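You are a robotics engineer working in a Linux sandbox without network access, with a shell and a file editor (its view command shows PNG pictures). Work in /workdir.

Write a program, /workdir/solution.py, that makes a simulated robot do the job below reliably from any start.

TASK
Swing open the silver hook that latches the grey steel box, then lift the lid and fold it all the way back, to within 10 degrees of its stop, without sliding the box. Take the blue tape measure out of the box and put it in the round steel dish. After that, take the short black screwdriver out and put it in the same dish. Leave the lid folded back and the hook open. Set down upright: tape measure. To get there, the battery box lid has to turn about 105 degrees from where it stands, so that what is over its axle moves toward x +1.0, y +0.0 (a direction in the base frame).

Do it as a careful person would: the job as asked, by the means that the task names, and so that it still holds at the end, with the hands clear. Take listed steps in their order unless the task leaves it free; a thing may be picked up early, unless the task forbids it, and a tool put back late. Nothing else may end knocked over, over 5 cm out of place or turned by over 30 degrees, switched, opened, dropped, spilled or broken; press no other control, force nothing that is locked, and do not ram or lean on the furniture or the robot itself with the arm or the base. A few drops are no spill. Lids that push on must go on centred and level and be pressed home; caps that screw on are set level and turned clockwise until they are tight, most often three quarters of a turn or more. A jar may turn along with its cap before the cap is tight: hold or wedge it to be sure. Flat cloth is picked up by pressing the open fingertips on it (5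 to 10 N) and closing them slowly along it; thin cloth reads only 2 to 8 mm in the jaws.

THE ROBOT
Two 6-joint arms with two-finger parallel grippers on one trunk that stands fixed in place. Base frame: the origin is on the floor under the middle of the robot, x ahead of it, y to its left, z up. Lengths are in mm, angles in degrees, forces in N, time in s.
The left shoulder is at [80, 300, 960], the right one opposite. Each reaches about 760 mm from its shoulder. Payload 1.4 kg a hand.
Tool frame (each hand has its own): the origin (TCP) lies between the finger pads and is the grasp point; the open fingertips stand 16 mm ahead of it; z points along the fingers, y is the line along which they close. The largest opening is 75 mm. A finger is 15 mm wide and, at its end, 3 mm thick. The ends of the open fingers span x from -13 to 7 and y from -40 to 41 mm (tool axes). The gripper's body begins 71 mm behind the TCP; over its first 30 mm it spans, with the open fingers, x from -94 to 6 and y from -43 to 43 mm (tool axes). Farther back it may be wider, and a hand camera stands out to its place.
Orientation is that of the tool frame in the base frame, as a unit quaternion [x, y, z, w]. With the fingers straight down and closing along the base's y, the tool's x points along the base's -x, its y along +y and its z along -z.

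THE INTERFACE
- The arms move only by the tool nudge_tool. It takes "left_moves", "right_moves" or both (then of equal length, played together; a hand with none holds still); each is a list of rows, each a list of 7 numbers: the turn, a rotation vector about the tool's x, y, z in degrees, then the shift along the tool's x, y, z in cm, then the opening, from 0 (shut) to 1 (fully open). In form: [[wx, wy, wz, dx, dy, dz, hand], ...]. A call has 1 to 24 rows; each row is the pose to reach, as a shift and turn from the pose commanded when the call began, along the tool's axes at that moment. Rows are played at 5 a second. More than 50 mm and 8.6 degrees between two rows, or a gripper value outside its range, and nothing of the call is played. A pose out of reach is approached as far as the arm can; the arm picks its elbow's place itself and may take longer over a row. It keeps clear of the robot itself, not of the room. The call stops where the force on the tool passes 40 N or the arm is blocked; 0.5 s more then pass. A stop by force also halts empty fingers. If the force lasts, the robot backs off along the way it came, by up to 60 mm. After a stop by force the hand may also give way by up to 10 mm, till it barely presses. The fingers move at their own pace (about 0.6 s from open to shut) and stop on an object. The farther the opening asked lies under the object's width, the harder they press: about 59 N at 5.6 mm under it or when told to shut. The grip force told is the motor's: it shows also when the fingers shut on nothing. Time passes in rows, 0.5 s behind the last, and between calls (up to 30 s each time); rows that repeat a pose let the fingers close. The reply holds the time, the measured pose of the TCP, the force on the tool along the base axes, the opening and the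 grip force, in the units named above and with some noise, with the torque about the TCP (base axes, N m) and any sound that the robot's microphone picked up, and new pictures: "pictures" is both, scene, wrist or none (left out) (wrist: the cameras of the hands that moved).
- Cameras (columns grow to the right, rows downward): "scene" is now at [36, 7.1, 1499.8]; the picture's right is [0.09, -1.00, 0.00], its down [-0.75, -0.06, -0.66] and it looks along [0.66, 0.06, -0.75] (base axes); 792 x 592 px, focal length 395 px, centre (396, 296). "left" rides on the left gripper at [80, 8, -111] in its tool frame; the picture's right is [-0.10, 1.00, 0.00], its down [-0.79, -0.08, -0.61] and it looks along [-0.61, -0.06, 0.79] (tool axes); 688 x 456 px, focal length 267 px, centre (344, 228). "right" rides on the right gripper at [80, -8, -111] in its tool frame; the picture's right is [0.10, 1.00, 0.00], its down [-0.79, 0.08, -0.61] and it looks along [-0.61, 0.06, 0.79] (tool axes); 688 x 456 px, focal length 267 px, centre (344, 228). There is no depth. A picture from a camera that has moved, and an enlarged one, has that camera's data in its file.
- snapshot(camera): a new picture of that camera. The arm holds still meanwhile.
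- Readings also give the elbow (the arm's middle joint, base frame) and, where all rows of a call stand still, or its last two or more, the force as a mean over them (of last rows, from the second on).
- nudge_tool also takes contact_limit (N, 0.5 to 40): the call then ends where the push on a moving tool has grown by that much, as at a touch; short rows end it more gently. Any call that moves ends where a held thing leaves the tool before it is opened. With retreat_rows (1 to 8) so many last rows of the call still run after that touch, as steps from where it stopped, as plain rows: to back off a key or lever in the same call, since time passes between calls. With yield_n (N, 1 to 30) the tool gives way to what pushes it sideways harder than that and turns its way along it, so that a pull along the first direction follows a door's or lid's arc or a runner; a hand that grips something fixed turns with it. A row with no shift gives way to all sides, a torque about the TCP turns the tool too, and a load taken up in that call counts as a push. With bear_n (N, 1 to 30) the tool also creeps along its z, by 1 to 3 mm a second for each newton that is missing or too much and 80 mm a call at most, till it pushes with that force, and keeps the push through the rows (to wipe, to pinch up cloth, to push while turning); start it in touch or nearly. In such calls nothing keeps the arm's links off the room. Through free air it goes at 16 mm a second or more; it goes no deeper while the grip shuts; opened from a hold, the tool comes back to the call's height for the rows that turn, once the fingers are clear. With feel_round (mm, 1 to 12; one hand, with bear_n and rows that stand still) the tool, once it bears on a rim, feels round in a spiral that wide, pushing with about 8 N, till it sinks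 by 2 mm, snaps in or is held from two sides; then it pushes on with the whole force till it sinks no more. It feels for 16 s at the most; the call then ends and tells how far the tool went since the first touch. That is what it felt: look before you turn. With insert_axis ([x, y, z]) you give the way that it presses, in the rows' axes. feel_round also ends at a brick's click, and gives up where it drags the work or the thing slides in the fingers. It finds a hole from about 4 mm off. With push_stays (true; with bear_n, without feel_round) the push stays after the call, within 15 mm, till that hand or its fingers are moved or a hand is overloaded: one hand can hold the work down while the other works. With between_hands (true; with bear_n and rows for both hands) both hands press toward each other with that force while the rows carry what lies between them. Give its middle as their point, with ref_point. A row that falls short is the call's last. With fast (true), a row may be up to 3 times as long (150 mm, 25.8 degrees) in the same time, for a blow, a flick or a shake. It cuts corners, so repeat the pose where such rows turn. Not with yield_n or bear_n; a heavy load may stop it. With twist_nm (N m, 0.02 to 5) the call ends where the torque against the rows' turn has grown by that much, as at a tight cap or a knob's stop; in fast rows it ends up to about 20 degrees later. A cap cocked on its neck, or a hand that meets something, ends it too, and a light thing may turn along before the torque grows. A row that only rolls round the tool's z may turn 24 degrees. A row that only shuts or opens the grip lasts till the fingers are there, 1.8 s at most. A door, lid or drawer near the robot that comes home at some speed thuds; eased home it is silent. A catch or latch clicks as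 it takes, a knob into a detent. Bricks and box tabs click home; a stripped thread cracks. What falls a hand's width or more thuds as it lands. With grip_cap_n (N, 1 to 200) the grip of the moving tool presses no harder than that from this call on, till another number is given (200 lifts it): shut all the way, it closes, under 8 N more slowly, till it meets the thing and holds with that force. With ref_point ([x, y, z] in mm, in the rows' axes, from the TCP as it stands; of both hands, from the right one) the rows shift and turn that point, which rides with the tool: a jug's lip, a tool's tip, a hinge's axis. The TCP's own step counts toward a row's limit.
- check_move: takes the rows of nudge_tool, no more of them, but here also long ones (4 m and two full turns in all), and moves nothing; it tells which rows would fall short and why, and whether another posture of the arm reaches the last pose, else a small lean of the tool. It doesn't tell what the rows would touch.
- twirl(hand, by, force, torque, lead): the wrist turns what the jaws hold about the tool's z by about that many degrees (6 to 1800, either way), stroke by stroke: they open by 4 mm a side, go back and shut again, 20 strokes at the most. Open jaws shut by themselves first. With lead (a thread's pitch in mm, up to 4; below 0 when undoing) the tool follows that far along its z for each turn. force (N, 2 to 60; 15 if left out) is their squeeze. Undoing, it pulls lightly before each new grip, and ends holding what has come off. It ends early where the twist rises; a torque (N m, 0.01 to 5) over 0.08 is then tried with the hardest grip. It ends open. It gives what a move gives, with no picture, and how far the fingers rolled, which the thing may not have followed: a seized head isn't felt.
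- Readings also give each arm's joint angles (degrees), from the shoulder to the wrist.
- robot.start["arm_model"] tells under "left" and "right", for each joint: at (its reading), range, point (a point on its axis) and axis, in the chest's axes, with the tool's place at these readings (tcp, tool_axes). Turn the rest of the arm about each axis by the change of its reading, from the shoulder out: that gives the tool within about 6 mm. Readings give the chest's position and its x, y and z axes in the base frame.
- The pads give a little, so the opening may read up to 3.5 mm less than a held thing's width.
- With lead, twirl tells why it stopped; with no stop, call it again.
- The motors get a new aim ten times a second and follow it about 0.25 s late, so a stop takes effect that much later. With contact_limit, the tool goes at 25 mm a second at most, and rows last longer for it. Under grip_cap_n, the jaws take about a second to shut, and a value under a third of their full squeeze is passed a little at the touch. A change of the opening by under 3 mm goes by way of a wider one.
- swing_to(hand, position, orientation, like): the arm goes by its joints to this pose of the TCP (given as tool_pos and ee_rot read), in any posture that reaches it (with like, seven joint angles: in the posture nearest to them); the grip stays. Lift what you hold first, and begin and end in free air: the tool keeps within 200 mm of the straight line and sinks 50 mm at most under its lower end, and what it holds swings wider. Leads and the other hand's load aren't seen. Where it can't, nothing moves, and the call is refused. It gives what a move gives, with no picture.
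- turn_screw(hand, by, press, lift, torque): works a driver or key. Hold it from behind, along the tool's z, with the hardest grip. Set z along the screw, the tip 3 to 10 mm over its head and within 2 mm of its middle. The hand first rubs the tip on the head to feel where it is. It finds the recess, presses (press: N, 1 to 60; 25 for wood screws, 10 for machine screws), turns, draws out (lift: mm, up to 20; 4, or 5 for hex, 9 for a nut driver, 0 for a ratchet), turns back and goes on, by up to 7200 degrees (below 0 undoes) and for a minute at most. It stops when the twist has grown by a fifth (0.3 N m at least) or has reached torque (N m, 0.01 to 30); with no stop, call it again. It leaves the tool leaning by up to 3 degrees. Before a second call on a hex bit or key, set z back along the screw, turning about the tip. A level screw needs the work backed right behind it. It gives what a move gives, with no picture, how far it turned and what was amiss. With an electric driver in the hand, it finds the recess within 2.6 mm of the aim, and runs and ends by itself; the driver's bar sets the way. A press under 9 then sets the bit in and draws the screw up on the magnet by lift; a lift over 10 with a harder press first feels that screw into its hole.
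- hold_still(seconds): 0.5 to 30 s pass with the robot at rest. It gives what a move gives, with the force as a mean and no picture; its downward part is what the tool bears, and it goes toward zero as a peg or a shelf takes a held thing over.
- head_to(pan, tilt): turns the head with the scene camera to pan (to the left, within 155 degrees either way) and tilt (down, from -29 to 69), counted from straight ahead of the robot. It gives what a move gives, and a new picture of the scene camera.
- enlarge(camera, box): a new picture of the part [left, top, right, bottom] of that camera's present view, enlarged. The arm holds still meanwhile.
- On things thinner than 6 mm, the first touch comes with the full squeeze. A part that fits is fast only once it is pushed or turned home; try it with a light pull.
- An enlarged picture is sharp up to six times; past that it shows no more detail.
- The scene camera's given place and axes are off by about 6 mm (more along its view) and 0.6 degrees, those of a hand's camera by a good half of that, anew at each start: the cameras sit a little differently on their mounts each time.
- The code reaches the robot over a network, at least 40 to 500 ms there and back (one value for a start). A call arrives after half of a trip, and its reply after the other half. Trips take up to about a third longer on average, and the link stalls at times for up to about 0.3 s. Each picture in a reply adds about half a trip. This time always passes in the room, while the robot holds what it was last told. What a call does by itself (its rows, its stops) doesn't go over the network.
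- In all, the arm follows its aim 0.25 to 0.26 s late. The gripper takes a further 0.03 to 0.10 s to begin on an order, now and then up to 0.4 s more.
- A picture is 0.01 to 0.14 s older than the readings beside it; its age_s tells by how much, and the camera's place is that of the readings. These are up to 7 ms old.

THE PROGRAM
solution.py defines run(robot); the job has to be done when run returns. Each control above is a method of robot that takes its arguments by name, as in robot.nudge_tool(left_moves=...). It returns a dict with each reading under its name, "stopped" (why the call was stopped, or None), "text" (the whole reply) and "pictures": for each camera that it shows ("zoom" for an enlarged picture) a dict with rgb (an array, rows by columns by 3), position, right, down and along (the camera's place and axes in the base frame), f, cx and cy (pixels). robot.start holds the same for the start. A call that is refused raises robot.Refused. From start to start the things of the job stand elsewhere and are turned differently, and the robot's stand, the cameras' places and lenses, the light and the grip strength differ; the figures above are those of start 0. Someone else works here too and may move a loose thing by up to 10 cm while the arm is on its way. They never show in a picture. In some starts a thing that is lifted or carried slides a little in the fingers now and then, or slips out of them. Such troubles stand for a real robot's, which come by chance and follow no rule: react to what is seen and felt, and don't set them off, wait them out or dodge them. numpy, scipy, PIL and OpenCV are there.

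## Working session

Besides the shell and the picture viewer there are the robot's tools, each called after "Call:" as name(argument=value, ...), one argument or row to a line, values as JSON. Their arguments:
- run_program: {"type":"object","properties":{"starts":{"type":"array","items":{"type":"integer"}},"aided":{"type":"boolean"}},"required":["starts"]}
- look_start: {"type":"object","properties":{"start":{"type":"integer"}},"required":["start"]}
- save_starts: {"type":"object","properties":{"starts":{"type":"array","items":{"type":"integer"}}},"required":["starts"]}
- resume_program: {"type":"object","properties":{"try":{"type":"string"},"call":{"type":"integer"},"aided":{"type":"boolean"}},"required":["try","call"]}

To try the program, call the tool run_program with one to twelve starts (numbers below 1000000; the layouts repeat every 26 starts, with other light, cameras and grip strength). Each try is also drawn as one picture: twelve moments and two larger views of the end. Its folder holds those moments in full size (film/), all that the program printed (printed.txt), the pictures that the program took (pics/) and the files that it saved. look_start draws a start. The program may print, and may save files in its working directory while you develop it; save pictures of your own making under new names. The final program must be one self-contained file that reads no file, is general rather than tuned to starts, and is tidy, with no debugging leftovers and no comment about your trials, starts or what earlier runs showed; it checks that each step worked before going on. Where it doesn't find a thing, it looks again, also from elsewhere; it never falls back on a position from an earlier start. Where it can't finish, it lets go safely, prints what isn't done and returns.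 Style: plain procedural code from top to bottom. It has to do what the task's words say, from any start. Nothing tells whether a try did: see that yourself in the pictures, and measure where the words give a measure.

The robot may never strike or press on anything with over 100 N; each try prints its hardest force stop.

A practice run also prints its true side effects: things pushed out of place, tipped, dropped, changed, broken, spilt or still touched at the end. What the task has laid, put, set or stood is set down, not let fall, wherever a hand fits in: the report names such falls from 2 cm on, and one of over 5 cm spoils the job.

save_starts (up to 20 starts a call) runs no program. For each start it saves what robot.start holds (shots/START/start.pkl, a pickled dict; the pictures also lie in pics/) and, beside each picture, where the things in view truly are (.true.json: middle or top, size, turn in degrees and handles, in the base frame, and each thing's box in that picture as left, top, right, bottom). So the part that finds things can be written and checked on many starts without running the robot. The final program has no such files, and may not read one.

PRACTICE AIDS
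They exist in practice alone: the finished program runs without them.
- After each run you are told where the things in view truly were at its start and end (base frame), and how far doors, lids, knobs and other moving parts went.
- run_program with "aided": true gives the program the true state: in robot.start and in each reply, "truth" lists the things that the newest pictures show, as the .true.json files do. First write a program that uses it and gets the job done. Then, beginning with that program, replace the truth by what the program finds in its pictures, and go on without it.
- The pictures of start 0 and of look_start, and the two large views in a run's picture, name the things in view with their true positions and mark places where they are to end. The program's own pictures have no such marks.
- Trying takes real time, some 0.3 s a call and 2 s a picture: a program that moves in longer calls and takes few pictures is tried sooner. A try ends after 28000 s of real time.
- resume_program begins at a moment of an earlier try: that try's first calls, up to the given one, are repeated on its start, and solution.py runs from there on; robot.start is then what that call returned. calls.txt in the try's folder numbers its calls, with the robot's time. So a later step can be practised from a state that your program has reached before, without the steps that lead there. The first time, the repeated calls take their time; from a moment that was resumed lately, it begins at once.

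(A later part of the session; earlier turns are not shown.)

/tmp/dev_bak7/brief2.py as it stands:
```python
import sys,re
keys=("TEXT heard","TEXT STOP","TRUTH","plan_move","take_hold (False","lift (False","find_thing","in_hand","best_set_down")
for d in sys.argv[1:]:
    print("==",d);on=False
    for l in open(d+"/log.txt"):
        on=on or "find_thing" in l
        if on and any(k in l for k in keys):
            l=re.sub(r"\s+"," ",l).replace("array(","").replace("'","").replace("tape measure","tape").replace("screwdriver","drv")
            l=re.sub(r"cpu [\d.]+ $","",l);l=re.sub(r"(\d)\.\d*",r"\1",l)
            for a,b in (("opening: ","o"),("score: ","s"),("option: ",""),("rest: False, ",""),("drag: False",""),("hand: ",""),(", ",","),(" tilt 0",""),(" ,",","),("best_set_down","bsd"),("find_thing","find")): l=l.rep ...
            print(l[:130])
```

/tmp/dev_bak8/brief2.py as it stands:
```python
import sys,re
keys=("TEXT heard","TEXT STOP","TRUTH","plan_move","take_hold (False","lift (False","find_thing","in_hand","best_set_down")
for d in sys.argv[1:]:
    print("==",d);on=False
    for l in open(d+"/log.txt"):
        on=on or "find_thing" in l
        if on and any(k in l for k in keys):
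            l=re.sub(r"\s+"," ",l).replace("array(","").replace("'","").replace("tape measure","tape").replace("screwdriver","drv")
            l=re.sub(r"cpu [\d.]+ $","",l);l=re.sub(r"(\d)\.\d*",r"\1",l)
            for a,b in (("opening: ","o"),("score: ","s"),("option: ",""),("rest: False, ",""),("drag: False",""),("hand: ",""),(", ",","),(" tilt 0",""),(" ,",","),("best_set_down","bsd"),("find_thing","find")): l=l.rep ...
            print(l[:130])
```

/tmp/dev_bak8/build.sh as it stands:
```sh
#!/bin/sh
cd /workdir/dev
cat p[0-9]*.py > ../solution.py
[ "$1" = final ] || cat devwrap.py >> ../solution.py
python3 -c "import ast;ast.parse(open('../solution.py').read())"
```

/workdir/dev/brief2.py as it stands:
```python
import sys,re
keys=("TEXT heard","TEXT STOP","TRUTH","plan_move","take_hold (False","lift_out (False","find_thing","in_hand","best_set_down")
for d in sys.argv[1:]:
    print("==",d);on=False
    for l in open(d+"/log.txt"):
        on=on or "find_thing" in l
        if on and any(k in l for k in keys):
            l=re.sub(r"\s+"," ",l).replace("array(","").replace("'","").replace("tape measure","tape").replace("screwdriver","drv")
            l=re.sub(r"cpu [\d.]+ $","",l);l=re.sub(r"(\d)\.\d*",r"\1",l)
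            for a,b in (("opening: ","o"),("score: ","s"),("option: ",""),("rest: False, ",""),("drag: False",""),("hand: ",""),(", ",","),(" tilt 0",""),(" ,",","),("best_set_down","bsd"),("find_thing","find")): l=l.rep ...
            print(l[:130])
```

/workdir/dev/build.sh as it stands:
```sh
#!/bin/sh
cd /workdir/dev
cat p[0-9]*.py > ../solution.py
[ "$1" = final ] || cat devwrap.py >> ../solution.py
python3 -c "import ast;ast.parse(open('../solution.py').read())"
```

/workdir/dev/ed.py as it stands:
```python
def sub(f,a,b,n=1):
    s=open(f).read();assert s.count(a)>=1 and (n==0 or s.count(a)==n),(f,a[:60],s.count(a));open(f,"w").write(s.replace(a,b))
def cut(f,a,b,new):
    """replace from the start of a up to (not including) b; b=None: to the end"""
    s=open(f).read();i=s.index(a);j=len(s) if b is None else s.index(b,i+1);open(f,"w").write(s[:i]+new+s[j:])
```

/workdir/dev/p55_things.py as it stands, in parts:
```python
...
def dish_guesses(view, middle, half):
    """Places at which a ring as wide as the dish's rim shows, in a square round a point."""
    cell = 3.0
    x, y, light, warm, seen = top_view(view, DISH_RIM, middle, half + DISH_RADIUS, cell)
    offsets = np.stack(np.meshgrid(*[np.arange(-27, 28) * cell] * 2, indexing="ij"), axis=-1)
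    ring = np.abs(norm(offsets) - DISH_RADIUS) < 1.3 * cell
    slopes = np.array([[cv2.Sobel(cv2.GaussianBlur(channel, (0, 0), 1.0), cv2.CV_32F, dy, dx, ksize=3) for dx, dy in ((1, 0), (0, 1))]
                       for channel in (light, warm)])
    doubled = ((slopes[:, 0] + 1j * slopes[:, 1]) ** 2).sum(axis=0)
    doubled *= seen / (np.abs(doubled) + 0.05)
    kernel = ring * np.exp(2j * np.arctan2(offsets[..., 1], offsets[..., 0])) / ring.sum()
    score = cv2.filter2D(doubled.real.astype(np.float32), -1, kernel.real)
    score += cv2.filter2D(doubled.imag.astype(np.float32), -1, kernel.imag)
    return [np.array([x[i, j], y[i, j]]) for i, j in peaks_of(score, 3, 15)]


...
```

```bash
cd /workdir/runs; python ../dev/brief2.py 025_start165 025_start173 025_start177 | cut -c1-120; grep -h "hook_angle" 025_start162/log.txt 025_start168/log.txt; grep -c "TEXT heard" 025_*/log.txt
```

```text
== 025_start165
[64 163s] find (tape,([-10,-50,764,88 ]),sc131)) 
[64 163s] find (drv,([ -9,58,764,-91]),sc119)) 
[64 163s] plan_move {left,o58,s-6,} 
[77 201s] TRUTH {tape: [-22,-36,845,-93] tilt 4} 
[77 201s] bsd {s-3,} [ 39 -314 774 165 ] 
[80 210s] TRUTH {tape: [14,-308,860,-15] tilt 2} 
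[82 216s] TRUTH {tape: [32,-316,796,-15] tilt 8} 
[97 233s] TRUTH {tape: [45,-326,774,-17] tilt 1} 
[97 233s] plan_move {left,o58,s-28,} 
[103 256s] TRUTH {stub: [73,91,764,-85]} 
[104 258s] take_hold (False,drv) 
[111 272s] find (drv,([ 73,89,764,-83]),sc104)) 
[113 277s] find (drv,None) 
[115 281s] find (drv,None) 
[117 288s] find (drv,None) 
[121 301s] find (drv,None) 
[124 309s] find (drv,([ 74,89,764,-84]),sc118)) 
[124 309s] plan_move {left,o46,s-84,rest: True,} 
[136 357s] TRUTH {stub: [38,86,844,-85]} 
[136 357s] bsd {s-38,} [-110 -270 760 150] 
[139 368s] TRUTH {stub: [-123,-258,880,164] tilt 31} 
[141 375s] TRUTH {stub: [-116,-271,778,164] tilt 25} 
[155 392s] TRUTH {stub: [-105,-272,760,155]} 
[155 392s] plan_move {right,o58,s-14,} 
[174 446s] TRUTH {stub: [-114,-272,843,156] tilt 1} 
[174 446s] bsd {s-13,} [ 11 -365 774 130 ] 
[176 450s] TRUTH {stub: [-44,-389,904,138] tilt 26} 
[178 454s] TRUTH {stub: [2,-377,819,131] tilt 20} 
[193 472s] TRUTH {tape: [45,-327,774,-17] tilt 1,stub: [16,-362,774,128]} 
== 025_start173
[61 144s] find (tape,([ -9,-49,764,88]),sc141)) 
[61 144s] find (drv,([-10,58,764,-91]),sc134)) 
[61 144s] plan_move {left,o58,s-26,rest: True,} 
[79 201s] TRUTH {tape: [-32,-31,840,-91] tilt 9} 
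[79 201s] bsd {s-20,} [-110 -270 760 150] 
[82 211s] TRUTH {tape: [-132,-255,860,-30] tilt 2} 
[84 217s] TRUTH {tape: [-112,-265,782,-30] tilt 12} 
[98 236s] TRUTH {tape: [-105,-275,760,-29] tilt 1} 
[98 236s] plan_move {right,o58,s-2,} 
[117 282s] TRUTH {tape: [-118,-271,843,-29] tilt 1} 
[117 282s] bsd {s-0,} [ 15 -430 774 -149] 
[119 288s] TRUTH {tape: [4,-436,856,30] tilt 4} 
[119 288s] in_hand SLID tape [6 0 3 ] [ 1 -3 -0] 
[119 288s] bsd {s-3,} [ 15 -375 774 165] 
[121 294s] TRUTH {tape: [6,-378,864,-15] tilt 2} 
[123 298s] TRUTH {tape: [17,-377,815,-14] tilt 2} 
[136 318s] TRUTH {tape: [20,-376,774,-14] tilt 1} 
[136 318s] plan_move {left,o58,s-46,rest: True,} 
[151 382s] TEXT STOP nudge_tool stopped in row 5 (left hand): the held thing left the tool; the commanded pose is now th
[154 388s] lift_out (False,drv) 
[158 400s] TRUTH {stub: [2,64,752,-91] tilt 78} 
[162 405s] find (drv,([ -0,62,764,-99 ]),sc119)) 
[162 405s] plan_move {left,o58,s-50,rest: True,} 
[176 453s] TRUTH {stub: [-17,68,816,-90] tilt 81} 
[176 453s] in_hand SLID drv [-1 0 7] [-0 2 0] 
[176 453s] bsd {s-33,} [-110 -270 760 75] 
[179 465s] TRUTH {stub: [-196,-237,860,74] tilt 130} 
[181 471s] TRUTH {stub: [-131,-265,766,68] tilt 128} 
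[194 490s] TRUTH {stub: [-112,-275,737,64] tilt 154} 
[194 490s] plan_move {right,o58,s-8,} 
[211 537s] TRUTH {stub: [-124,-290,809,62] tilt 158} 
[211 537s] in_hand SLID drv [ 7 -0 4] [0 2 0] 
[211 537s] bsd {s-2,} [ 11 -421 774 10] 
[214 548s] TRUTH {stub: [-6,-438,823,16] tilt 147} 
[216 555s] TRUTH {stub: [11,-436,779,13] tilt 153} 
[231 576s] TRUTH {stub: [21,-421,751,13] tilt 154} 
== 025_start177
[73 166s] find (tape,([-11,-48,764,88]),sc133)) 
[73 166s] find (drv,([-10,60,764,-92]),sc122)) 
[73 166s] plan_move {left,o58,s-41,rest: True,} 
[89 210s] TRUTH {tape: [-14,-30,845,-90] tilt 1} 
[89 210s] bsd {s-39,} [-110 -270 760 135] 
[92 221s] TRUTH {tape: [-122,-257,849,-44] tilt 11} 
[94 225s] TRUTH {tape: [-114,-268,807,-44] tilt 11} 
[108 240s] TRUTH {tape: [-103,-276,760,-42] tilt 1} 
[108 240s] plan_move {right,o58,s-14,} 
[128 287s] TRUTH {tape: [-126,-269,842,-44] tilt 6} 
[128 287s] bsd {s-8,} [ -33 -339 774 164 ] 
[130 293s] TRUTH {tape: [-59,-326,870,-17] tilt 1} 
[132 296s] TRUTH {tape: [-40,-338,820,-17] tilt 3} 
[138 305s] bsd {s-12,} [ -41 -404 774 164 ] 
[140 309s] TRUTH {tape: [-71,-392,849,-18] tilt 5} 
[142 312s] TRUTH {tape: [-54,-400,820,-16] tilt 10} 
[158 330s] TRUTH {tape: [-41,-406,774,-14] tilt 1} 
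[158 330s] plan_move {left,o58,s-63,rest: True,} 
[174 393s] TRUTH {stub: [-11,59,848,-89] tilt 1} 
[174 393s] bsd {s-63,} [-10 -60 764 -90] 
[176 397s] TRUTH {stub: [-29,-59,889,-86] tilt 15} 
[178 402s] TRUTH {stub: [-19,-64,806,-87] tilt 15} 
[193 418s] TRUTH {stub: [-7,-66,764,-87]} 
[193 418s] plan_move {left,o58,s-46,rest: True,} 
[205 447s] TRUTH {stub: [-12,-52,847,-90] tilt 1} 
[205 447s] bsd {s-45,} [-110 -270 760 -30] 
[208 458s] TRUTH {stub: [-114,-252,842,-34] tilt 14} 
[210 462s] TRUTH {stub: [-111,-263,800,-33] tilt 14} 
[225 480s] TRUTH {stub: [-111,-288,754,-46] tilt 22} 
[225 480s] plan_move {right,o58,s-21,} 
[245 533s] TRUTH {stub: [-124,-268,831,-46] tilt 20} 
[245 533s] bsd {s-14,} [ -24 -359 774 -36 ] 
[248 541s] TRUTH {stub: [-48,-359,866,-40] tilt 36} 
[248 541s] in_hand SLID drv [0 0 2] [ 0 -17 0] 
[248 541s] bsd {s-9,} [ -24 -361 774 -46 ] 
[250 545s] TRUTH {stub: [-48,-363,856,-47] tilt 36} 
[252 549s] TRUTH {stub: [-35,-361,812,-47] tilt 36} 
[267 566s] TRUTH {stub: [-11,-363,768,-45] tilt 22} 
[31 72s]   hook_angle 65.1986409995236 cpu 0.7
[137 295s]   hook_angle 61.521143047847644 cpu 0.8
[32 74s]   hook_angle 66.23166934242589 cpu 0.6
[141 297s]   hook_angle 64.70355137027805 cpu 0.8
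025_start160/log.txt:0
025_start162/log.txt:0
025_start165/log.txt:0
025_start168/log.txt:0
025_start173/log.txt:0
025_start176/log.txt:0
025_start177/log.txt:0
025_start181/log.txt:0
```

```bash
cd /workdir/dev; cat p80_box.py
```

```text
# ---------------------------------------------------------------- the box

def raise_arms(rig):
    """Lifts both hands straight up, then swings the arms out of the head's view."""
    for hand in SIDE:
        T = rig["command"][hand]
        play(rig, hand, [shifted(T, UP * max(0.0, 1010 - T[2, 3]))], opening=FULL_OPENING)
        regain(rig, hand)
        now = joints_for(hand, rig["command"][hand])[0]
        play(rig, hand, list(tool_at(hand, joint_line(now, PARKED, 5)[1:])), 45)


def locate_box(rig, pan):
    """Finds the shut box from the head, turning the head if need be."""
    for turn in (0, -45, 45, -90, 90):
        aim = np.radians(pan + turn)
        fits = find_box(face(rig, (560 * np.cos(aim), 560 * np.sin(aim), 850)))
        if fits[0][2] < 0.72:
            continue
        place = fits[0][0]
        view = face(rig, (place[0], place[1], 850))
        view = head_view(rig, frame_round(view, apply(flat_frame(*place), corners_of((-135, -215, TABLE), (120, 215, 920)))))
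        fits = [fit_box_from_head(view, place + (0, 0, flip)) for flip in (0, 180)]
        place, camera, share, _ = max(fits, key=lambda fit: (fit[2] - 0.5) * fit[3])
        if share > 0.7:
            rig["world"]["box"] = flat_frame(*place)
            rig["head_error"] = inv(view["pose"]) @ camera
            return
    raise GiveUp("the box was not found")


def view_of_box(rig):
    return view_of(rig, (-135, -215, TABLE), (180, 215, 1000))


def plan_hook(world, hand):
    """A sweep of the shut fingertips that pushes the hook's tab round to its stop."""
    box = world["box"]
    options = combinations(range(-60, 61, 10), range(45, 96, 10), range(-20, 61, 20))
    rotations = tool_axes(*options.T)
    tips = finger_points(0, 2.0)
    tips = np.einsum("nij,kj->nki", rotations, tips[tips[:, 2] > -25])
    depth = -113.0 - tips[..., 0].max(axis=1)
    tips[..., 0] += depth[:, None]
    engaged = tips[..., 0] > -120.5
    angles = np.arange(-15.0, HOOK_STOP + 6, 5)
    origins = np.zeros((len(options), len(angles), 3))
    for k, angle in enumerate(angles):
        turn = hook_frame(np.clip(angle, 0, HOOK_STOP))
        normal = turn[:3, 1]
        lead = np.where(engaged, tips @ normal, 1e3)
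        weight = np.exp(-(lead - lead.min(axis=1, keepdims=True)) / 1.5)
        touch = (tips * weight[..., None]).sum(axis=1) / weight.sum(axis=1)[:, None]
        touch += normal * (lead.min(axis=1) - touch @ normal)[:, None]
        origins[:, k] = apply(turn, (0, -8.3, 886.0)) - normal * 0.5 * (angle - np.clip(angle, 0, HOOK_STOP)) - touch
    origins[..., 0] = depth[:, None]
    tools = box @ frames(rotations[:, None], origins)
    room = joints_for(hand, tools)[1].min(axis=1)
    usable = room > 4
    if not usable.any():
        return None
    options, tools, room = options[usable], tools[usable], room[usable]
    balls = hand_balls(hand, 0)
    gap = np.min([clearance(world, hand, tools[:, k], balls[balls[:, 2] < -10], ("hook",)) for k in (0, 9, -1)], axis=0)
    score = np.minimum(gap, 18) + np.minimum(room, 20) / 2 - np.abs(options - (0, 70, 20)) @ (0.15, 0.15, 0.04)
    best = np.argmax(np.where(gap > 7, score, -1e3))
    return {"hand": hand, "score": score[best], "poses": tools[best]} if gap[best] > 7 else None


def front_look(world, hand, point, near):
    """A pose from which the hand's camera sees much of the box's front round a point, as like the pose near as can be."""
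    options = combinations(range(-60, 61, 10), range(20, 61, 10), range(-40, 41, 20), (45, 70), (0, 30))
    tools = world["box"] @ frames(tool_axes(*options[:, :3].T), point + np.c_[-options[:, 3], 0 * options[:, 3], options[:, 4]])
    usable = joints_for(hand, tools)[1] > 6
    options, tools = options[usable], tools[usable]
    gap = clearance(world, hand, tools, hand_balls(hand, FULL_OPENING))
    unlike = norm(spin_of(tools[:, :3, :3] @ near[:3, :3].T))
    score = np.minimum(gap, 30) - np.abs(options - (0, 40, 0, 45, 0)) @ (0.15, 0.3, 0.1, 0.1, 0.1) - 0.1 * unlike
    if not len(score) or gap[np.argmax(score)] < 15:
        raise GiveUp("the box's front is out of reach")
    return tools[np.argmax(score)]


def look_at_front(rig, hand, point, near):
    """Takes the hand before the box's front and finds its true pose there."""
    set_fingers(rig, hand, FULL_OPENING, 1)
    for shift in ((0, 0, 0), (-10, 40, 10), (-10, -40, 10)):
        travel(rig, hand, front_look(rig["world"], hand, np.add(point, shift), near))
        view, box_seen = locate_hand(rig, hand)
        if box_seen:
            return view
    raise GiveUp("the hand's camera does not find the box")


def come_up_to(rig, hand, pose):
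    """Brings the shut fingertips to a pose at the box's front, checking their place by the camera on the way."""
    back = -rig["world"]["box"][:3, 0]
    set_fingers(rig, hand, 0)
    travel(rig, hand, shifted(pose, 45 * back))
    glide(rig, hand, [shifted(pose, 24 * back)])
    locate_hand(rig, hand, 0.5)
    settle(rig, hand, shifted(pose, 24 * back))
    glide(rig, hand, [pose], 8)
    settle(rig, hand, pose)


def open_hook(rig):
    world = rig["world"]
    plan = best_plan([plan_hook(world, hand) for hand in SIDE])
    if plan is None:
        raise GiveUp("the hook is out of reach")
    hand, poses = plan["hand"], plan["poses"]
    look_at_front(rig, hand, (-124, -10, 880), poses[0])
    for attempt in range(4):
        come_up_to(rig, hand, poses[0])
        ways = unit(np.gradient(poses[:, :3, 3], axis=0))
        play(rig, hand, pushing(rig, hand, poses, ways * np.linspace(0.5, 2.2 + 0.7 * attempt, len(poses))[:, None]), 8)
        glide(rig, hand, [poses[-7], shifted(poses[-7], -45 * world["box"][:3, 0])], 10)
        angle = hook_angle(world, look_at_front(rig, hand, (-124, -20, 875), poses[0]))
        if angle is None:
            park(rig, hand)
            angle = hook_angle(world, view_of_box(rig))
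        world["hook"] = np.clip(angle or 0.0, 0, HOOK_STOP)
        if world["hook"] > HOOK_STOP - 5 - 4 * attempt:
            return
    raise GiveUp("the hook does not stay open")


def lid_poses(world, options, angles):
    """Poses at which the shut fingertips lie under the lid's lip, for each option and each angle of the lid."""
    share = np.clip(angles / LID_TIPPED, 0, 1)
    heading, tilt = (options[:, k:k + 1] + (options[:, k + 3:k + 4] - options[:, k:k + 1]) * share for k in (0, 1))
    axes = tool_axes(heading, tilt, options[:, 2:3])
    lids = np.array([lid_frame(angle) for angle in angles])
    on_lid = lids[:, :3, :3].transpose(0, 2, 1) @ axes
    ends = np.array([(x, side * thick, z) for z, far, thick in FINGER_CUTS[:2] for x in (far, 7) for side in (1, -1)], float)
    u, z = on_lid[..., 0, :] @ ends.T, on_lid[..., 2, :] @ ends.T
    origins = np.stack([-106.5 - u[..., :4].max(axis=-1), 95 - 16 * on_lid[..., 1, 2], 899 - z.max(axis=-1)], axis=-1)
    return world["box"] @ lids @ frames(on_lid, origins)


def plan_lid(world, hand):
    """An arc of the shut fingertips that lifts the lid by its lip and takes it past its balance."""
    options = combinations(range(-60, 61, 10), range(55, 96, 10), (-110, -90, -70, -50, 50, 70, 90, 110),
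                           range(-60, 61, 15), range(65, 111, 15))
    options = options[joints_for(hand, lid_poses(world, options, np.zeros(1)))[1][:, 0] > 3]
    angles = np.linspace(0, LID_TIPPED, 6)
    tools = lid_poses(world, options, angles)
    room = joints_for(hand, tools)[1].min(axis=1)
    slope = np.degrees(np.arccos(np.abs(tools[:, 0, 2, 1]).clip(0, 1)))
    bounds = np.where(room > 3, 0.6 * (np.minimum(room, 15) - 15), -np.inf) - 0.008 * slope ** 2
    bounds -= np.abs(options[:, [0, 3, 4]] - (0, 0, 95)) @ (0.1, 0.04, 0.04)
    balls = hand_balls(hand, 0)

    def rate(batch):
        gaps = [clearance(dict(world, lid=angle), hand, tools[batch, k], balls[balls[:, 2] < -25])
                for k, angle in enumerate(angles)]
        return gap_score(np.min(gaps, axis=0), 3, 14)

    best, score = best_of(bounds, rate)
    return None if best is None else {"hand": hand, "score": score, "option": options[best]}


def lid_is_back(rig):
    """Looks whether the lid is at its stop or shut, and where the box now stands."""
    world, view = rig["world"], view_of_box(rig)
    place = np.r_[world["box"][:2, 3], spin_of(world["box"][:3, :3])[2]]
    fits = {angle: fit_box_from_head(view, place, angle, 0.3) for angle in (0.0, LID_STOP)}
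    world["lid"] = max(fits, key=lambda angle: fits[angle][2])
    place, camera, share, _ = fits[world["lid"]]
    if share < 0.65:
        raise GiveUp("the box no longer looks as it should")
    world["box"] = flat_frame(*place)
    rig["head_error"] = rig["head_error"] @ inv(view["pose"]) @ camera
    return world["lid"] == LID_STOP


def open_lid(rig):
    world = rig["world"]
    plan = best_plan([plan_lid(dict(world, joints={hand: PARKED for hand in SIDE}), hand) for hand in SIDE])
    if plan is None:
        raise GiveUp("the lid is out of reach")
    hand = plan["hand"]
    park(rig, OTHER[hand])
    for attempt in range(3):
        angles = np.linspace(0, LID_TIPPED, 37)
        poses = lid_poses(world, plan["option"][None], angles)[0]
        look_at_front(rig, hand, (-124, 95, 890), poses[0])
        come_up_to(rig, hand, shifted(poses[0], -6 * UP))
        lids = np.array([world["box"] @ lid_frame(angle) for angle in angles])
        lifts = LID_WEIGHT * np.cos(np.radians(angles + 5)) * np.minimum(1, 0.3 + angles / 7)
        inward = (2.2 + attempt) * np.interp(angles, (25, 60, 75, 88), (0, 1, 1, 0))
        commands = pushing(rig, hand, poses, lifts[:, None] * lids[:, :3, 2] + inward[:, None] * lids[:, :3, 0])
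        for part in np.array_split(np.arange(len(poses)), 7):
            if not play(rig, hand, commands[part], 11) or norm(true_pose(rig, hand)[:3, 3] - poses[part[-1], :3, 3]) > 30:
                glide(rig, hand, poses[part[0]::-1], 11)
                break
        glide(rig, hand, [true_pose(rig, hand) @ frame(None, (0, 0, -30))])
        world["lid"] = LID_STOP
        park(rig, hand)
        if lid_is_back(rig):
            return
    raise GiveUp("the lid does not open")


def check_box(rig):
    """Makes sure that the lid is still folded back and, where the head can see it, that the hook is still open."""
    park_both(rig)
    if not lid_is_back(rig):
        raise GiveUp("the lid has fallen shut")
    angle = hook_angle(rig["world"], view_of_box(rig))
    if angle is not None and angle < HOOK_STOP - 25:
        raise GiveUp("the hook has swung back")
```

```bash
cd /workdir/dev; sed -n 208,222p p55_things.py; python - <<'E'
from ed import *
sub("p55_things.py","""    slopes = np.array([[cv2.Sobel(cv2.GaussianBlur(channel, (0, 0), 1.0), cv2.CV_32F, dy, dx, ksize=3) for dx, dy in ((1, 0), (0, 1))]
                       for channel in (light, warm)])""","""    blurred = [cv2.GaussianBlur(channel, (0, 0), 1.0) for channel in (light, warm)]
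    slopes = np.array([[cv2.Sobel(image, cv2.CV_32F, dy, dx, ksize=3) for dx, dy in ((1, 0), (0, 1))] for image in blurred])""")
E
./build.sh final; wc -l ../solution.py; grep -n -i 'DEV\|truth\|open(\|pickle\|start [0-9]\|trial\|debug' ../solution.py; grep -n 'print(' ../solution.py; md5sum ../solution.py; cp ../solution.py /tmp/final_v1.py
```

```text
    cell = 3.0
    x, y, light, warm, seen = top_view(view, DISH_RIM, middle, half + DISH_RADIUS, cell)
    offsets = np.stack(np.meshgrid(*[np.arange(-27, 28) * cell] * 2, indexing="ij"), axis=-1)
    ring = np.abs(norm(offsets) - DISH_RADIUS) < 1.3 * cell
    slopes = np.array([[cv2.Sobel(cv2.GaussianBlur(channel, (0, 0), 1.0), cv2.CV_32F, dy, dx, ksize=3) for dx, dy in ((1, 0), (0, 1))]
                       for channel in (light, warm)])
    doubled = ((slopes[:, 0] + 1j * slopes[:, 1]) ** 2).sum(axis=0)
    doubled *= seen / (np.abs(doubled) + 0.05)
    kernel = ring * np.exp(2j * np.arctan2(offsets[..., 1], offsets[..., 0])) / ring.sum()
    score = cv2.filter2D(doubled.real.astype(np.float32), -1, kernel.real)
    score += cv2.filter2D(doubled.imag.astype(np.float32), -1, kernel.imag)
    return [np.array([x[i, j], y[i, j]]) for i, j in peaks_of(score, 3, 15)]


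def find_dish(world, view, middle, half):
2097 ../solution.py
2060:            print(f"The {hand} hand stays where it is: {reason}.")
2094:        print(f"Stopped: {reason}. Not done: {'; '.join(to_do)}.")
2097:        print("Done: hook open, lid folded back, tape measure and screwdriver in the dish.")
d554f56c44c8f0bb7f4834c2df0c4460  ../solution.py
```

Call:
run_program(
  starts=[208,235,262,289,317,345,372,400,429,457,484,512],
)

```text
start 208: the program ran to its end; ended at 290 s after 136 calls; force stops 0; side effects: none; picture: runs/026_start208/film.png
truly, at the start (base frame, mm): battery box hook middle [451.0, 243.0, 880.0], turned to 0.0 degrees (shut 0.0, open 70.0); battery box lid middle [558.0, 251.0, 904.0], turned to -0.0 degrees (shut 0.0, open 105.0); dish top [501.0, -78.0, 774.0], turned 39.0 degrees; steel parts dish middle [501.0, -78.0, 781.0], turned 39.0 degrees; steel battery box middle [560.0, 250.0, 821.0], turned -90.0 degrees; sanding block middle [530.0, 600.0, 775.0], turned -90.0 degrees; marker pen middle [718.0, -90.0, 769.0], turned -87.0 degrees; small battery middle [785.0, 320.0, 778.0], turned 178.0 degrees; cell checker middle [782.0, 190.0, 773.0], turned -82.0 degrees; grey propeller middle [772.0, -100.0, 765.0], turned -84.0 degrees
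truly, at the end (base frame, mm): battery box hook middle [451.0, 224.0, 857.0], turned to 70.0 degrees (shut 0.0, open 70.0); battery box lid middle [708.0, 251.0, 980.0], turned to 105.0 degrees (shut 0.0, open 105.0); tape measure middle [512.0, -47.0, 807.0], turned -15.0 degrees; dish top [501.0, -78.0, 774.0], turned 39.0 degrees; stubby screwdriver middle [489.0, -87.0, 790.0], turned 121.0 degrees; steel parts dish middle [501.0, -78.0, 781.0], turned 39.0 degrees
truly, parts that move: battery box hook turns from 0 (shut) to 70 (open) degrees: 0 at the start, 0 to 70 on the way, 70 at the end; battery box lid turns from 0 (shut) to 105 (open) degrees: -0 at the start, -0 to 105 on the way, 105 at the end; cell key slides from 0 (shut) to 2 (open) mm: -0 at the start, -0 to -0 on the way, -0 at the end
Done: hook open, lid folded back, tape measure and screwdriver in the dish.

start 235: the program ran to its end; ended at 301 s after 141 calls; force stops 0; side effects: none; picture: runs/026_start235/film.png
truly, at the start (base frame, mm): battery box hook middle [401.0, -7.0, 880.0], turned to 0.0 degrees (shut 0.0, open 70.0); battery box lid middle [508.0, 1.0, 904.0], turned to -0.0 degrees (shut 0.0, open 105.0); steel parts dish middle [514.0, -420.0, 781.0], turned -12.0 degrees; sanding block middle [480.0, 350.0, 775.0], turned -90.0 degrees; marker pen middle [668.0, -340.0, 769.0], turned -87.0 degrees; 4 mm hex key middle [680.0, 185.0, 762.0], turned -70.0 degrees; steel battery box middle [510.0, 0.0, 821.0], turned -90.0 degrees; grey propeller middle [722.0, -350.0, 765.0], turned -84.0 degrees; orange propeller middle [782.0, -345.0, 765.0], turned -94.0 degrees; big battery middle [780.0, 420.0, 781.0], turned 148.0 degrees; small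 battery middle [735.0, 70.0, 778.0], turned 178.0 degrees; cell checker middle [732.0, -60.0, 773.0], turned -82.0 degrees; spinner nut middle [752.0, 561.0, 874.0], turned -134.0 degrees; black propeller middle [761.0, 553.0, 874.0], turned -134.0 degrees; motor bell middle [777.0, 537.0, 874.0], turned to 0.0 degrees (shut 0.0, open 360.0)
truly, at the end (base frame, mm): battery box hook middle [401.0, -26.0, 857.0], turned to 70.0 degrees (shut 0.0, open 70.0); battery box lid middle [658.0, 1.0, 980.0], turned to 105.0 degrees (shut 0.0, open 105.0); tape measure middle [524.0, -453.0, 807.0], turned -165.0 degrees; dish top [514.0, -420.0, 774.0], turned -12.0 degrees; stubby screwdriver middle [497.0, -418.0, 790.0], turned -132.0 degrees; steel parts dish middle [514.0, -420.0, 781.0], turned -12.0 degrees
truly, parts that move: battery box hook turns from 0 (shut) to 70 (open) degrees: 0 at the start, 0 to 70 on the way, 70 at the end; battery box lid turns from 0 (shut) to 105 (open) degrees: -0 at the start, -0 to 105 on the way, 105 at the end; motor bell turns from 0 (shut) to 360 (open) degrees: 0 at the start, 0 to 0 on the way, 0 at the end; cell key slides from 0 (shut) to 2 (open) mm: -0 at the start, -0 to -0 on the way, -0 at the end
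Done: hook open, lid folded back, tape measure and screwdriver in the dish.

start 262: the program ran to its end; ended at 367 s after 156 calls; force stops 0; side effects: none; picture: runs/026_start262/film.png
truly, at the start (base frame, mm): battery box hook middle [451.0, 243.0, 880.0], turned to 0.0 degrees (shut 0.0, open 70.0); battery box lid middle [558.0, 251.0, 904.0], turned to -0.0 degrees (shut 0.0, open 105.0); dish top [471.0, -142.0, 774.0], turned -88.0 degrees; steel parts dish middle [471.0, -142.0, 781.0], turned -88.0 degrees; steel battery box middle [560.0, 250.0, 821.0], turned -90.0 degrees; sanding block middle [530.0, 600.0, 775.0], turned -90.0 degrees; marker pen middle [718.0, -90.0, 769.0], turned -87.0 degrees; small battery middle [785.0, 320.0, 778.0], turned 178.0 degrees; cell checker middle [782.0, 190.0, 773.0], turned -82.0 degrees; grey propeller middle [772.0, -100.0, 765.0], turned -84.0 degrees
truly, at the end (base frame, mm): battery box hook middle [451.0, 224.0, 857.0], turned to 70.0 degrees (shut 0.0, open 70.0); battery box lid middle [708.0, 251.0, 980.0], turned to 105.0 degrees (shut 0.0, open 105.0); tape measure middle [481.0, -115.0, 807.0], turned -15.0 degrees; dish top [471.0, -142.0, 774.0], turned -88.0 degrees; stubby screwdriver middle [482.0, -161.0, 790.0], turned 3.0 degrees; steel parts dish middle [471.0, -142.0, 781.0], turned -88.0 degrees
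truly, parts that move: battery box hook turns from 0 (shut) to 70 (open) degrees: 0 at the start, 0 to 70 on the way, 70 at the end; battery box lid turns from 0 (shut) to 105 (open) degrees: -0 at the start, -0 to 105 on the way, 105 at the end; cell key slides from 0 (shut) to 2 (open) mm: -0 at the start, -0 to -0 on the way, -0 at the end; motor bell turns from 0 (shut) to 360 (open) degrees: 0 at the start, 0 to 0 on the way, 0 at the end
Done: hook open, lid folded back, tape measure and screwdriver in the dish.

start 289: the program ran to its end; ended at 307 s after 140 calls; force stops 0; side effects: none; picture: runs/026_start289/film.png
truly, at the start (base frame, mm): battery box hook middle [501.0, -7.0, 880.0], turned to 0.0 degrees (shut 0.0, open 70.0); battery box lid middle [608.0, 1.0, 904.0], turned to -0.0 degrees (shut 0.0, open 105.0); steel parts dish middle [591.0, -447.0, 781.0], turned -160.0 degrees; sanding block middle [580.0, 350.0, 775.0], turned -90.0 degrees; steel battery box middle [610.0, 0.0, 821.0], turned -90.0 degrees; marker pen middle [768.0, -340.0, 769.0], turned -87.0 degrees; 4 mm hex key middle [780.0, 185.0, 762.0], turned -70.0 degrees; grey propeller middle [822.0, -350.0, 765.0], turned -84.0 degrees
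truly, at the end (base frame, mm): battery box hook middle [501.0, -26.0, 857.0], turned to 70.0 degrees (shut 0.0, open 70.0); battery box lid middle [758.0, 1.0, 980.0], turned to 105.0 degrees (shut 0.0, open 105.0); tape measure middle [572.0, -420.0, 807.0], turned -136.0 degrees; dish top [591.0, -447.0, 774.0], turned -160.0 degrees; stubby screwdriver middle [599.0, -469.0, 790.0], turned -171.0 degrees; steel parts dish middle [591.0, -447.0, 781.0], turned -160.0 degrees
truly, parts that move: battery box hook turns from 0 (shut) to 70 (open) degrees: 0 at the start, 0 to 70 on the way, 70 at the end; battery box lid turns from 0 (shut) to 105 (open) degrees: -0 at the start, -0 to 105 on the way, 105 at the end; motor bell turns from 0 (shut) to 360 (open) degrees: 0 at the start, 0 to 0 on the way, 0 at the end; current dial turns from 0 (shut) to 120 (open) degrees: 0 at the start, 0 to 0 on the way, 0 at the end; cell key slides from 0 (shut) to 2 (open) mm: -0 at the start, -0 to -0 on the way, -0 at the end
Done: hook open, lid folded back, tape measure and screwdriver in the dish.

start 317: the program ran to its end; ended at 392 s after 156 calls; force stops 0; side effects: none; picture: runs/026_start317/film.png
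truly, at the start (base frame, mm): battery box hook middle [401.0, -207.0, 880.0], turned to 0.0 degrees (shut 0.0, open 70.0); battery box lid middle [508.0, -199.0, 904.0], turned to -0.0 degrees (shut 0.0, open 105.0); dish top [432.0, -565.0, 774.0], turned 170.0 degrees; steel parts dish middle [432.0, -565.0, 781.0], turned 170.0 degrees; sanding block middle [480.0, 150.0, 775.0], turned -90.0 degrees; steel battery box middle [510.0, -200.0, 821.0], turned -90.0 degrees; spinner nut middle [752.0, 361.0, 874.0], turned -134.0 degrees; black propeller middle [761.0, 353.0, 874.0], turned -134.0 degrees; motor bell middle [777.0, 337.0, 874.0], turned to 0.0 degrees (shut 0.0, open 360.0); big battery middle [780.0, 220.0, 781.0], turned 148.0 degrees; cell checker middle [732.0, -260.0, 773.0], turned -82.0 degrees; 4 mm hex key middle [680.0, -15.0, 762.0], turned -70.0 degrees; marker pen middle [668.0, -540.0, 769.0], turned -87.0 degrees
truly, at the end (base frame, mm): battery box hook middle [401.0, -226.0, 857.0], turned to 70.0 degrees (shut 0.0, open 70.0); battery box lid middle [658.0, -199.0, 980.0], turned to 105.0 degrees (shut 0.0, open 105.0); tape measure middle [431.0, -597.0, 807.0], turned 180.0 degrees; dish top [432.0, -565.0, 774.0], turned 170.0 degrees; stubby screwdriver middle [435.0, -553.0, 790.0], turned -18.0 degrees; steel parts dish middle [432.0, -565.0, 781.0], turned 170.0 degrees
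truly, parts that move: battery box hook turns from 0 (shut) to 70 (open) degrees: 0 at the start, 0 to 70 on the way, 70 at the end; battery box lid turns from 0 (shut) to 105 (open) degrees: -0 at the start, -0 to 105 on the way, 105 at the end; motor bell turns from 0 (shut) to 360 (open) degrees: 0 at the start, 0 to 0 on the way, 0 at the end; cell key slides from 0 (shut) to 2 (open) mm: -0 at the start, -0 to -0 on the way, -0 at the end
Done: hook open, lid folded back, tape measure and screwdriver in the dish.

start 345: the program ran to its end; ended at 423 s after 179 calls; force stops 0; side effects: none; picture: runs/026_start345/film.png
truly, at the start (base frame, mm): battery box hook middle [491.0, 65.0, 880.0], turned to 0.0 degrees (shut 0.0, open 70.0); battery box lid middle [573.0, -5.0, 904.0], turned to -0.0 degrees (shut 0.0, open 105.0); tape measure middle [530.0, -35.0, 797.0], turned -135.0 degrees; dish top [263.0, -270.0, 774.0], turned 30.0 degrees; steel parts dish middle [263.0, -270.0, 781.0], turned 30.0 degrees; marker pen middle [444.0, -359.0, 769.0], turned -132.0 degrees; grey propeller middle [475.0, -404.0, 765.0], turned -129.0 degrees; orange propeller middle [521.0, -443.0, 765.0], turned -139.0 degrees; washer middle [487.0, -555.0, 761.0], turned -135.0 degrees; cell key middle [677.0, -199.0, 783.0], slid to -0.0 (shut 0.0, open 2.0); washer middle [521.0, -571.0, 761.0], turned -135.0 degrees; cell checker middle [687.0, -207.0, 773.0], turned -127.0 degrees; steel battery box middle [573.0, -7.0, 821.0], turned -135.0 degrees; charger's balance board middle [742.0, -339.0, 772.0], turned -145.0 degrees; balance board lead middle [740.0, -422.0, 770.0]; fireproof charging slab top [788.0, -301.0, 766.0], turned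 -135.0 degrees
truly, at the end (base frame, mm): battery box hook middle [478.0, 52.0, 857.0], turned to 70.0 degrees (shut 0.0, open 70.0); battery box lid middle [678.0, -111.0, 980.0], turned to 105.0 degrees (shut 0.0, open 105.0); tape measure middle [288.0, -293.0, 807.0], turned -135.0 degrees; dish top [263.0, -270.0, 774.0], turned 30.0 degrees; stubby screwdriver middle [241.0, -282.0, 790.0], turned -83.0 degrees; steel parts dish middle [263.0, -270.0, 781.0], turned 30.0 degrees
truly, parts that move: battery box hook turns from 0 (shut) to 70 (open) degrees: 0 at the start, 0 to 70 on the way, 70 at the end; battery box lid turns from 0 (shut) to 105 (open) degrees: -0 at the start, -0 to 105 on the way, 105 at the end; cell key slides from 0 (shut) to 2 (open) mm: -0 at the start, -0 to -0 on the way, -0 at the end; start key slides from 0 (shut) to 2 (open) mm: -0 at the start, -0 to -0 on the way, -0 at the end; current dial turns from 0 (shut) to 120 (open) degrees: 0 at the start, 0 to 0 on the way, 0 at the end
Done: hook open, lid folded back, tape measure and screwdriver in the dish.

start 372: the program ran to its end; ended at 321 s after 145 calls; force stops 0; side effects: none; picture: runs/026_start372/film.png
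truly, at the start (base frame, mm): battery box hook middle [430.0, -4.0, 880.0], turned to 0.0 degrees (shut 0.0, open 70.0); battery box lid middle [500.0, 78.0, 904.0], turned to -0.0 degrees (shut 0.0, open 105.0); dish top [704.0, -231.0, 774.0], turned -141.0 degrees; steel parts dish middle [704.0, -231.0, 781.0], turned -141.0 degrees; sanding block middle [233.0, 304.0, 775.0], turned -45.0 degrees; 4 mm hex key middle [491.0, 329.0, 762.0], turned -25.0 degrees; big battery middle [396.0, 566.0, 781.0], turned -167.0 degrees; steel battery box middle [502.0, 78.0, 821.0], turned -45.0 degrees; logger's USB plug middle [570.0, 430.0, 764.0], turned 141.0 degrees; small battery middle [612.0, 286.0, 778.0], turned -137.0 degrees; black propeller middle [288.0, 646.0, 874.0], turned -89.0 degrees; balance wire middle [485.0, 602.0, 780.0]; balance wire middle [485.0, 602.0, 778.0]; battery lead middle [518.0, 595.0, 774.0]; battery lead middle [513.0, 600.0, 774.0]; controller board middle [426.0, 642.0, 784.0], turned 16.0 degrees
truly, at the end (base frame, mm): battery box hook middle [443.0, -17.0, 858.0], turned to 66.6 degrees (shut 0.0, open 70.0); battery box lid middle [606.0, 183.0, 980.0], turned to 105.0 degrees (shut 0.0, open 105.0); tape measure middle [724.0, -258.0, 807.0], turned 35.0 degrees; dish top [704.0, -231.0, 774.0], turned -141.0 degrees; stubby screwdriver middle [698.0, -216.0, 790.0], turned -133.0 degrees; steel parts dish middle [704.0, -231.0, 781.0], turned -141.0 degrees
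truly, parts that move: battery box hook turns from 0 (shut) to 70 (open) degrees: 0 at the start, 0 to 66.6 on the way, 66.6 at the end; battery box lid turns from 0 (shut) to 105 (open) degrees: -0 at the start, -0 to 105 on the way, 105 at the end
Done: hook open, lid folded back, tape measure and screwdriver in the dish.

start 400: the program ran to its end; ended at 334 s after 139 calls; force stops 0; side effects: none; picture: runs/026_start400/film.png
truly, at the start (base frame, mm): battery box hook middle [491.0, 65.0, 880.0], turned to 0.0 degrees (shut 0.0, open 70.0); battery box lid middle [573.0, -5.0, 904.0], turned to -0.0 degrees (shut 0.0, open 105.0); tape measure middle [530.0, -35.0, 797.0], turned -135.0 degrees; dish top [378.0, -253.0, 774.0], turned 147.0 degrees; steel parts dish middle [378.0, -253.0, 781.0], turned 147.0 degrees; marker pen middle [444.0, -359.0, 769.0], turned -132.0 degrees; grey propeller middle [475.0, -404.0, 765.0], turned -129.0 degrees; orange propeller middle [521.0, -443.0, 765.0], turned -139.0 degrees; washer middle [487.0, -555.0, 761.0], turned -135.0 degrees; cell key middle [677.0, -199.0, 783.0], slid to -0.0 (shut 0.0, open 2.0); washer middle [521.0, -571.0, 761.0], turned -135.0 degrees; cell checker middle [687.0, -207.0, 773.0], turned -127.0 degrees; steel battery box middle [573.0, -7.0, 821.0], turned -135.0 degrees; charger's balance board middle [742.0, -339.0, 772.0], turned -145.0 degrees; balance board lead middle [740.0, -422.0, 770.0]; fireproof charging slab top [788.0, -301.0, 766.0], turned -135.0 degrees
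truly, at the end (base frame, mm): battery box hook middle [478.0, 52.0, 857.0], turned to 70.0 degrees (shut 0.0, open 70.0); battery box lid middle [678.0, -111.0, 980.0], turned to 105.0 degrees (shut 0.0, open 105.0); tape measure middle [400.0, -278.0, 807.0], turned -136.0 degrees; dish top [378.0, -253.0, 774.0], turned 147.0 degrees; stubby screwdriver middle [365.0, -238.0, 790.0], turned -132.0 degrees; steel parts dish middle [378.0, -253.0, 781.0], turned 147.0 degrees
truly, parts that move: battery box hook turns from 0 (shut) to 70 (open) degrees: 0 at the start, 0 to 70 on the way, 70 at the end; battery box lid turns from 0 (shut) to 105 (open) degrees: -0 at the start, -0 to 105 on the way, 105 at the end; cell key slides from 0 (shut) to 2 (open) mm: -0 at the start, -0 to -0 on the way, -0 at the end
Done: hook open, lid folded back, tape measure and screwdriver in the dish.

start 429: the program ran to its end; ended at 453 s after 191 calls; force stops 0; side effects: none; picture: runs/026_start429/film.png
truly, at the start (base frame, mm): battery box hook middle [401.0, -7.0, 880.0], turned to 0.0 degrees (shut 0.0, open 70.0); battery box lid middle [508.0, 1.0, 904.0], turned to -0.0 degrees (shut 0.0, open 105.0); dish top [443.0, -365.0, 774.0], turned 55.0 degrees; steel parts dish middle [443.0, -365.0, 781.0], turned 55.0 degrees; sanding block middle [480.0, 350.0, 775.0], turned -90.0 degrees; marker pen middle [668.0, -340.0, 769.0], turned -87.0 degrees; 4 mm hex key middle [680.0, 185.0, 762.0], turned -70.0 degrees; steel battery box middle [510.0, 0.0, 821.0], turned -90.0 degrees; grey propeller middle [722.0, -350.0, 765.0], turned -84.0 degrees; orange propeller middle [782.0, -345.0, 765.0], turned -94.0 degrees; big battery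 middle [780.0, 420.0, 781.0], turned 148.0 degrees; small battery middle [735.0, 70.0, 778.0], turned 178.0 degrees; cell checker middle [732.0, -60.0, 773.0], turned -82.0 degrees; spinner nut middle [752.0, 561.0, 874.0], turned -134.0 degrees; black propeller middle [761.0, 553.0, 874.0], turned -134.0 degrees
truly, at the end (base frame, mm): battery box hook middle [401.0, -26.0, 857.0], turned to 70.0 degrees (shut 0.0, open 70.0); battery box lid middle [658.0, 1.0, 980.0], turned to 105.0 degrees (shut 0.0, open 105.0); tape measure middle [469.0, -340.0, 807.0], turned 134.0 degrees; dish top [443.0, -365.0, 774.0], turned 56.0 degrees; stubby screwdriver middle [430.0, -357.0, 790.0], turned 97.0 degrees; steel parts dish middle [443.0, -365.0, 781.0], turned 56.0 degrees
truly, parts that move: battery box hook turns from 0 (shut) to 70 (open) degrees: 0 at the start, 0 to 70 on the way, 70 at the end; battery box lid turns from 0 (shut) to 105 (open) degrees: -0 at the start, -0 to 105 on the way, 105 at the end; motor bell turns from 0 (shut) to 360 (open) degrees: 0 at the start, 0 to 0 on the way, 0 at the end; cell key slides from 0 (shut) to 2 (open) mm: -0 at the start, -0 to -0 on the way, -0 at the end
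Done: hook open, lid folded back, tape measure and screwdriver in the dish.

start 457: the program ran to its end; ended at 384 s after 158 calls; force stops 0; side effects: none; picture: runs/026_start457/film.png
truly, at the start (base frame, mm): battery box hook middle [491.0, -6.0, 880.0], turned to 0.0 degrees (shut 0.0, open 70.0); battery box lid middle [573.0, -76.0, 904.0], turned to -0.0 degrees (shut 0.0, open 105.0); dish top [293.0, -332.0, 774.0], turned -41.0 degrees; steel parts dish middle [293.0, -332.0, 781.0], turned -41.0 degrees; marker pen middle [444.0, -430.0, 769.0], turned -132.0 degrees; grey propeller middle [475.0, -475.0, 765.0], turned -129.0 degrees; orange propeller middle [521.0, -514.0, 765.0], turned -139.0 degrees; steel battery box middle [573.0, -78.0, 821.0], turned -135.0 degrees; cell checker middle [687.0, -277.0, 773.0], turned -127.0 degrees; washer middle [619.0, -481.0, 761.0], turned -135.0 degrees; washer middle [487.0, -626.0, 761.0], turned -135.0 degrees; charger's balance board middle [742.0, -409.0, 772.0], turned -145.0 degrees; washer middle [521.0, -641.0, 761.0], turned -135.0 degrees; small battery middle [781.0, -187.0, 778.0], turned 133.0 degrees; fireproof charging slab top [788.0, -371.0, 766.0], turned -135.0 degrees; sanding block middle [799.0, 191.0, 775.0], turned -135.0 degrees
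truly, at the end (base frame, mm): battery box hook middle [478.0, -19.0, 857.0], turned to 70.0 degrees (shut 0.0, open 70.0); battery box lid middle [678.0, -181.0, 980.0], turned to 105.0 degrees (shut 0.0, open 105.0); tape measure middle [318.0, -309.0, 807.0], turned 136.0 degrees; dish top [294.0, -332.0, 774.0], turned -40.0 degrees; stubby screwdriver middle [278.0, -332.0, 790.0], turned 94.0 degrees; steel parts dish middle [294.0, -332.0, 781.0], turned -40.0 degrees
truly, parts that move: battery box hook turns from 0 (shut) to 70 (open) degrees: 0 at the start, 0 to 70 on the way, 70 at the end; battery box lid turns from 0 (shut) to 105 (open) degrees: -0 at the start, -0 to 105 on the way, 105 at the end; cell key slides from 0 (shut) to 2 (open) mm: -0 at the start, -0 to -0 on the way, -0 at the end
Done: hook open, lid folded back, tape measure and screwdriver in the dish.

start 484: the program ran to its end; ended at 423 s after 182 calls; force stops 0; side effects: none; picture: runs/026_start484/film.png
truly, at the start (base frame, mm): battery box hook middle [491.0, 65.0, 880.0], turned to 0.0 degrees (shut 0.0, open 70.0); battery box lid middle [573.0, -5.0, 904.0], turned to -0.0 degrees (shut 0.0, open 105.0); tape measure middle [530.0, -35.0, 797.0], turned -135.0 degrees; dish top [286.0, -315.0, 774.0], turned -97.0 degrees; steel parts dish middle [286.0, -315.0, 781.0], turned -97.0 degrees; marker pen middle [444.0, -359.0, 769.0], turned -132.0 degrees; grey propeller middle [475.0, -404.0, 765.0], turned -129.0 degrees; orange propeller middle [521.0, -443.0, 765.0], turned -139.0 degrees; washer middle [487.0, -555.0, 761.0], turned -135.0 degrees; cell key middle [677.0, -199.0, 783.0], slid to -0.0 (shut 0.0, open 2.0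); washer middle [521.0, -571.0, 761.0], turned -135.0 degrees; cell checker middle [687.0, -207.0, 773.0], turned -127.0 degrees; steel battery box middle [573.0, -7.0, 821.0], turned -135.0 degrees; charger's balance board middle [742.0, -339.0, 772.0], turned -145.0 degrees; balance board lead middle [740.0, -422.0, 770.0]; fireproof charging slab top [788.0, -301.0, 766.0], turned -135.0 degrees
truly, at the end (base frame, mm): battery box hook middle [478.0, 52.0, 857.0], turned to 70.0 degrees (shut 0.0, open 70.0); battery box lid middle [678.0, -111.0, 980.0], turned to 105.0 degrees (shut 0.0, open 105.0); tape measure middle [305.0, -342.0, 807.0], turned -151.0 degrees; dish top [286.0, -315.0, 774.0], turned -97.0 degrees; stubby screwdriver middle [289.0, -295.0, 790.0], turned 9.0 degrees; steel parts dish middle [286.0, -315.0, 781.0], turned -97.0 degrees
truly, parts that move: battery box hook turns from 0 (shut) to 70 (open) degrees: 0 at the start, 0 to 70 on the way, 70 at the end; battery box lid turns from 0 (shut) to 105 (open) degrees: -0 at the start, -0 to 105 on the way, 105 at the end; cell key slides from 0 (shut) to 2 (open) mm: -0 at the start, -0 to -0 on the way, -0 at the end; start key slides from 0 (shut) to 2 (open) mm: -0 at the start, -0 to -0 on the way, -0 at the end; current dial turns from 0 (shut) to 120 (open) degrees: 0 at the start, 0 to 0 on the way, 0 at the end
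Done: hook open, lid folded back, tape measure and screwdriver in the dish.

start 512: the program ran to its end; ended at 394 s after 178 calls; force stops 0; side effects: none; picture: runs/026_start512/film.png
truly, at the start (base frame, mm): battery box hook middle [451.0, 243.0, 880.0], turned to 0.0 degrees (shut 0.0, open 70.0); battery box lid middle [558.0, 251.0, 904.0], turned to -0.0 degrees (shut 0.0, open 105.0); dish top [588.0, -139.0, 774.0], turned -145.0 degrees; steel parts dish middle [588.0, -139.0, 781.0], turned -145.0 degrees; steel battery box middle [560.0, 250.0, 821.0], turned -90.0 degrees; sanding block middle [530.0, 600.0, 775.0], turned -90.0 degrees; marker pen middle [718.0, -90.0, 769.0], turned -87.0 degrees; small battery middle [785.0, 320.0, 778.0], turned 178.0 degrees; cell checker middle [782.0, 190.0, 773.0], turned -82.0 degrees; grey propeller middle [772.0, -100.0, 765.0], turned -84.0 degrees
truly, at the end (base frame, mm): battery box hook middle [451.0, 224.0, 857.0], turned to 70.0 degrees (shut 0.0, open 70.0); battery box lid middle [708.0, 251.0, 980.0], turned to 105.0 degrees (shut 0.0, open 105.0); tape measure middle [608.0, -114.0, 807.0], turned -33.0 degrees; dish top [588.0, -139.0, 774.0], turned -145.0 degrees; stubby screwdriver middle [600.0, -155.0, 790.0], turned 0.0 degrees; steel parts dish middle [588.0, -139.0, 781.0], turned -145.0 degrees
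truly, parts that move: battery box hook turns from 0 (shut) to 70 (open) degrees: 0 at the start, 0 to 70 on the way, 70 at the end; battery box lid turns from 0 (shut) to 105 (open) degrees: -0 at the start, -0 to 105 on the way, 105 at the end; cell key slides from 0 (shut) to 2 (open) mm: -0 at the start, -0 to -0 on the way, -0 at the end
Done: hook open, lid folded back, tape measure and screwdriver in the dish.
```

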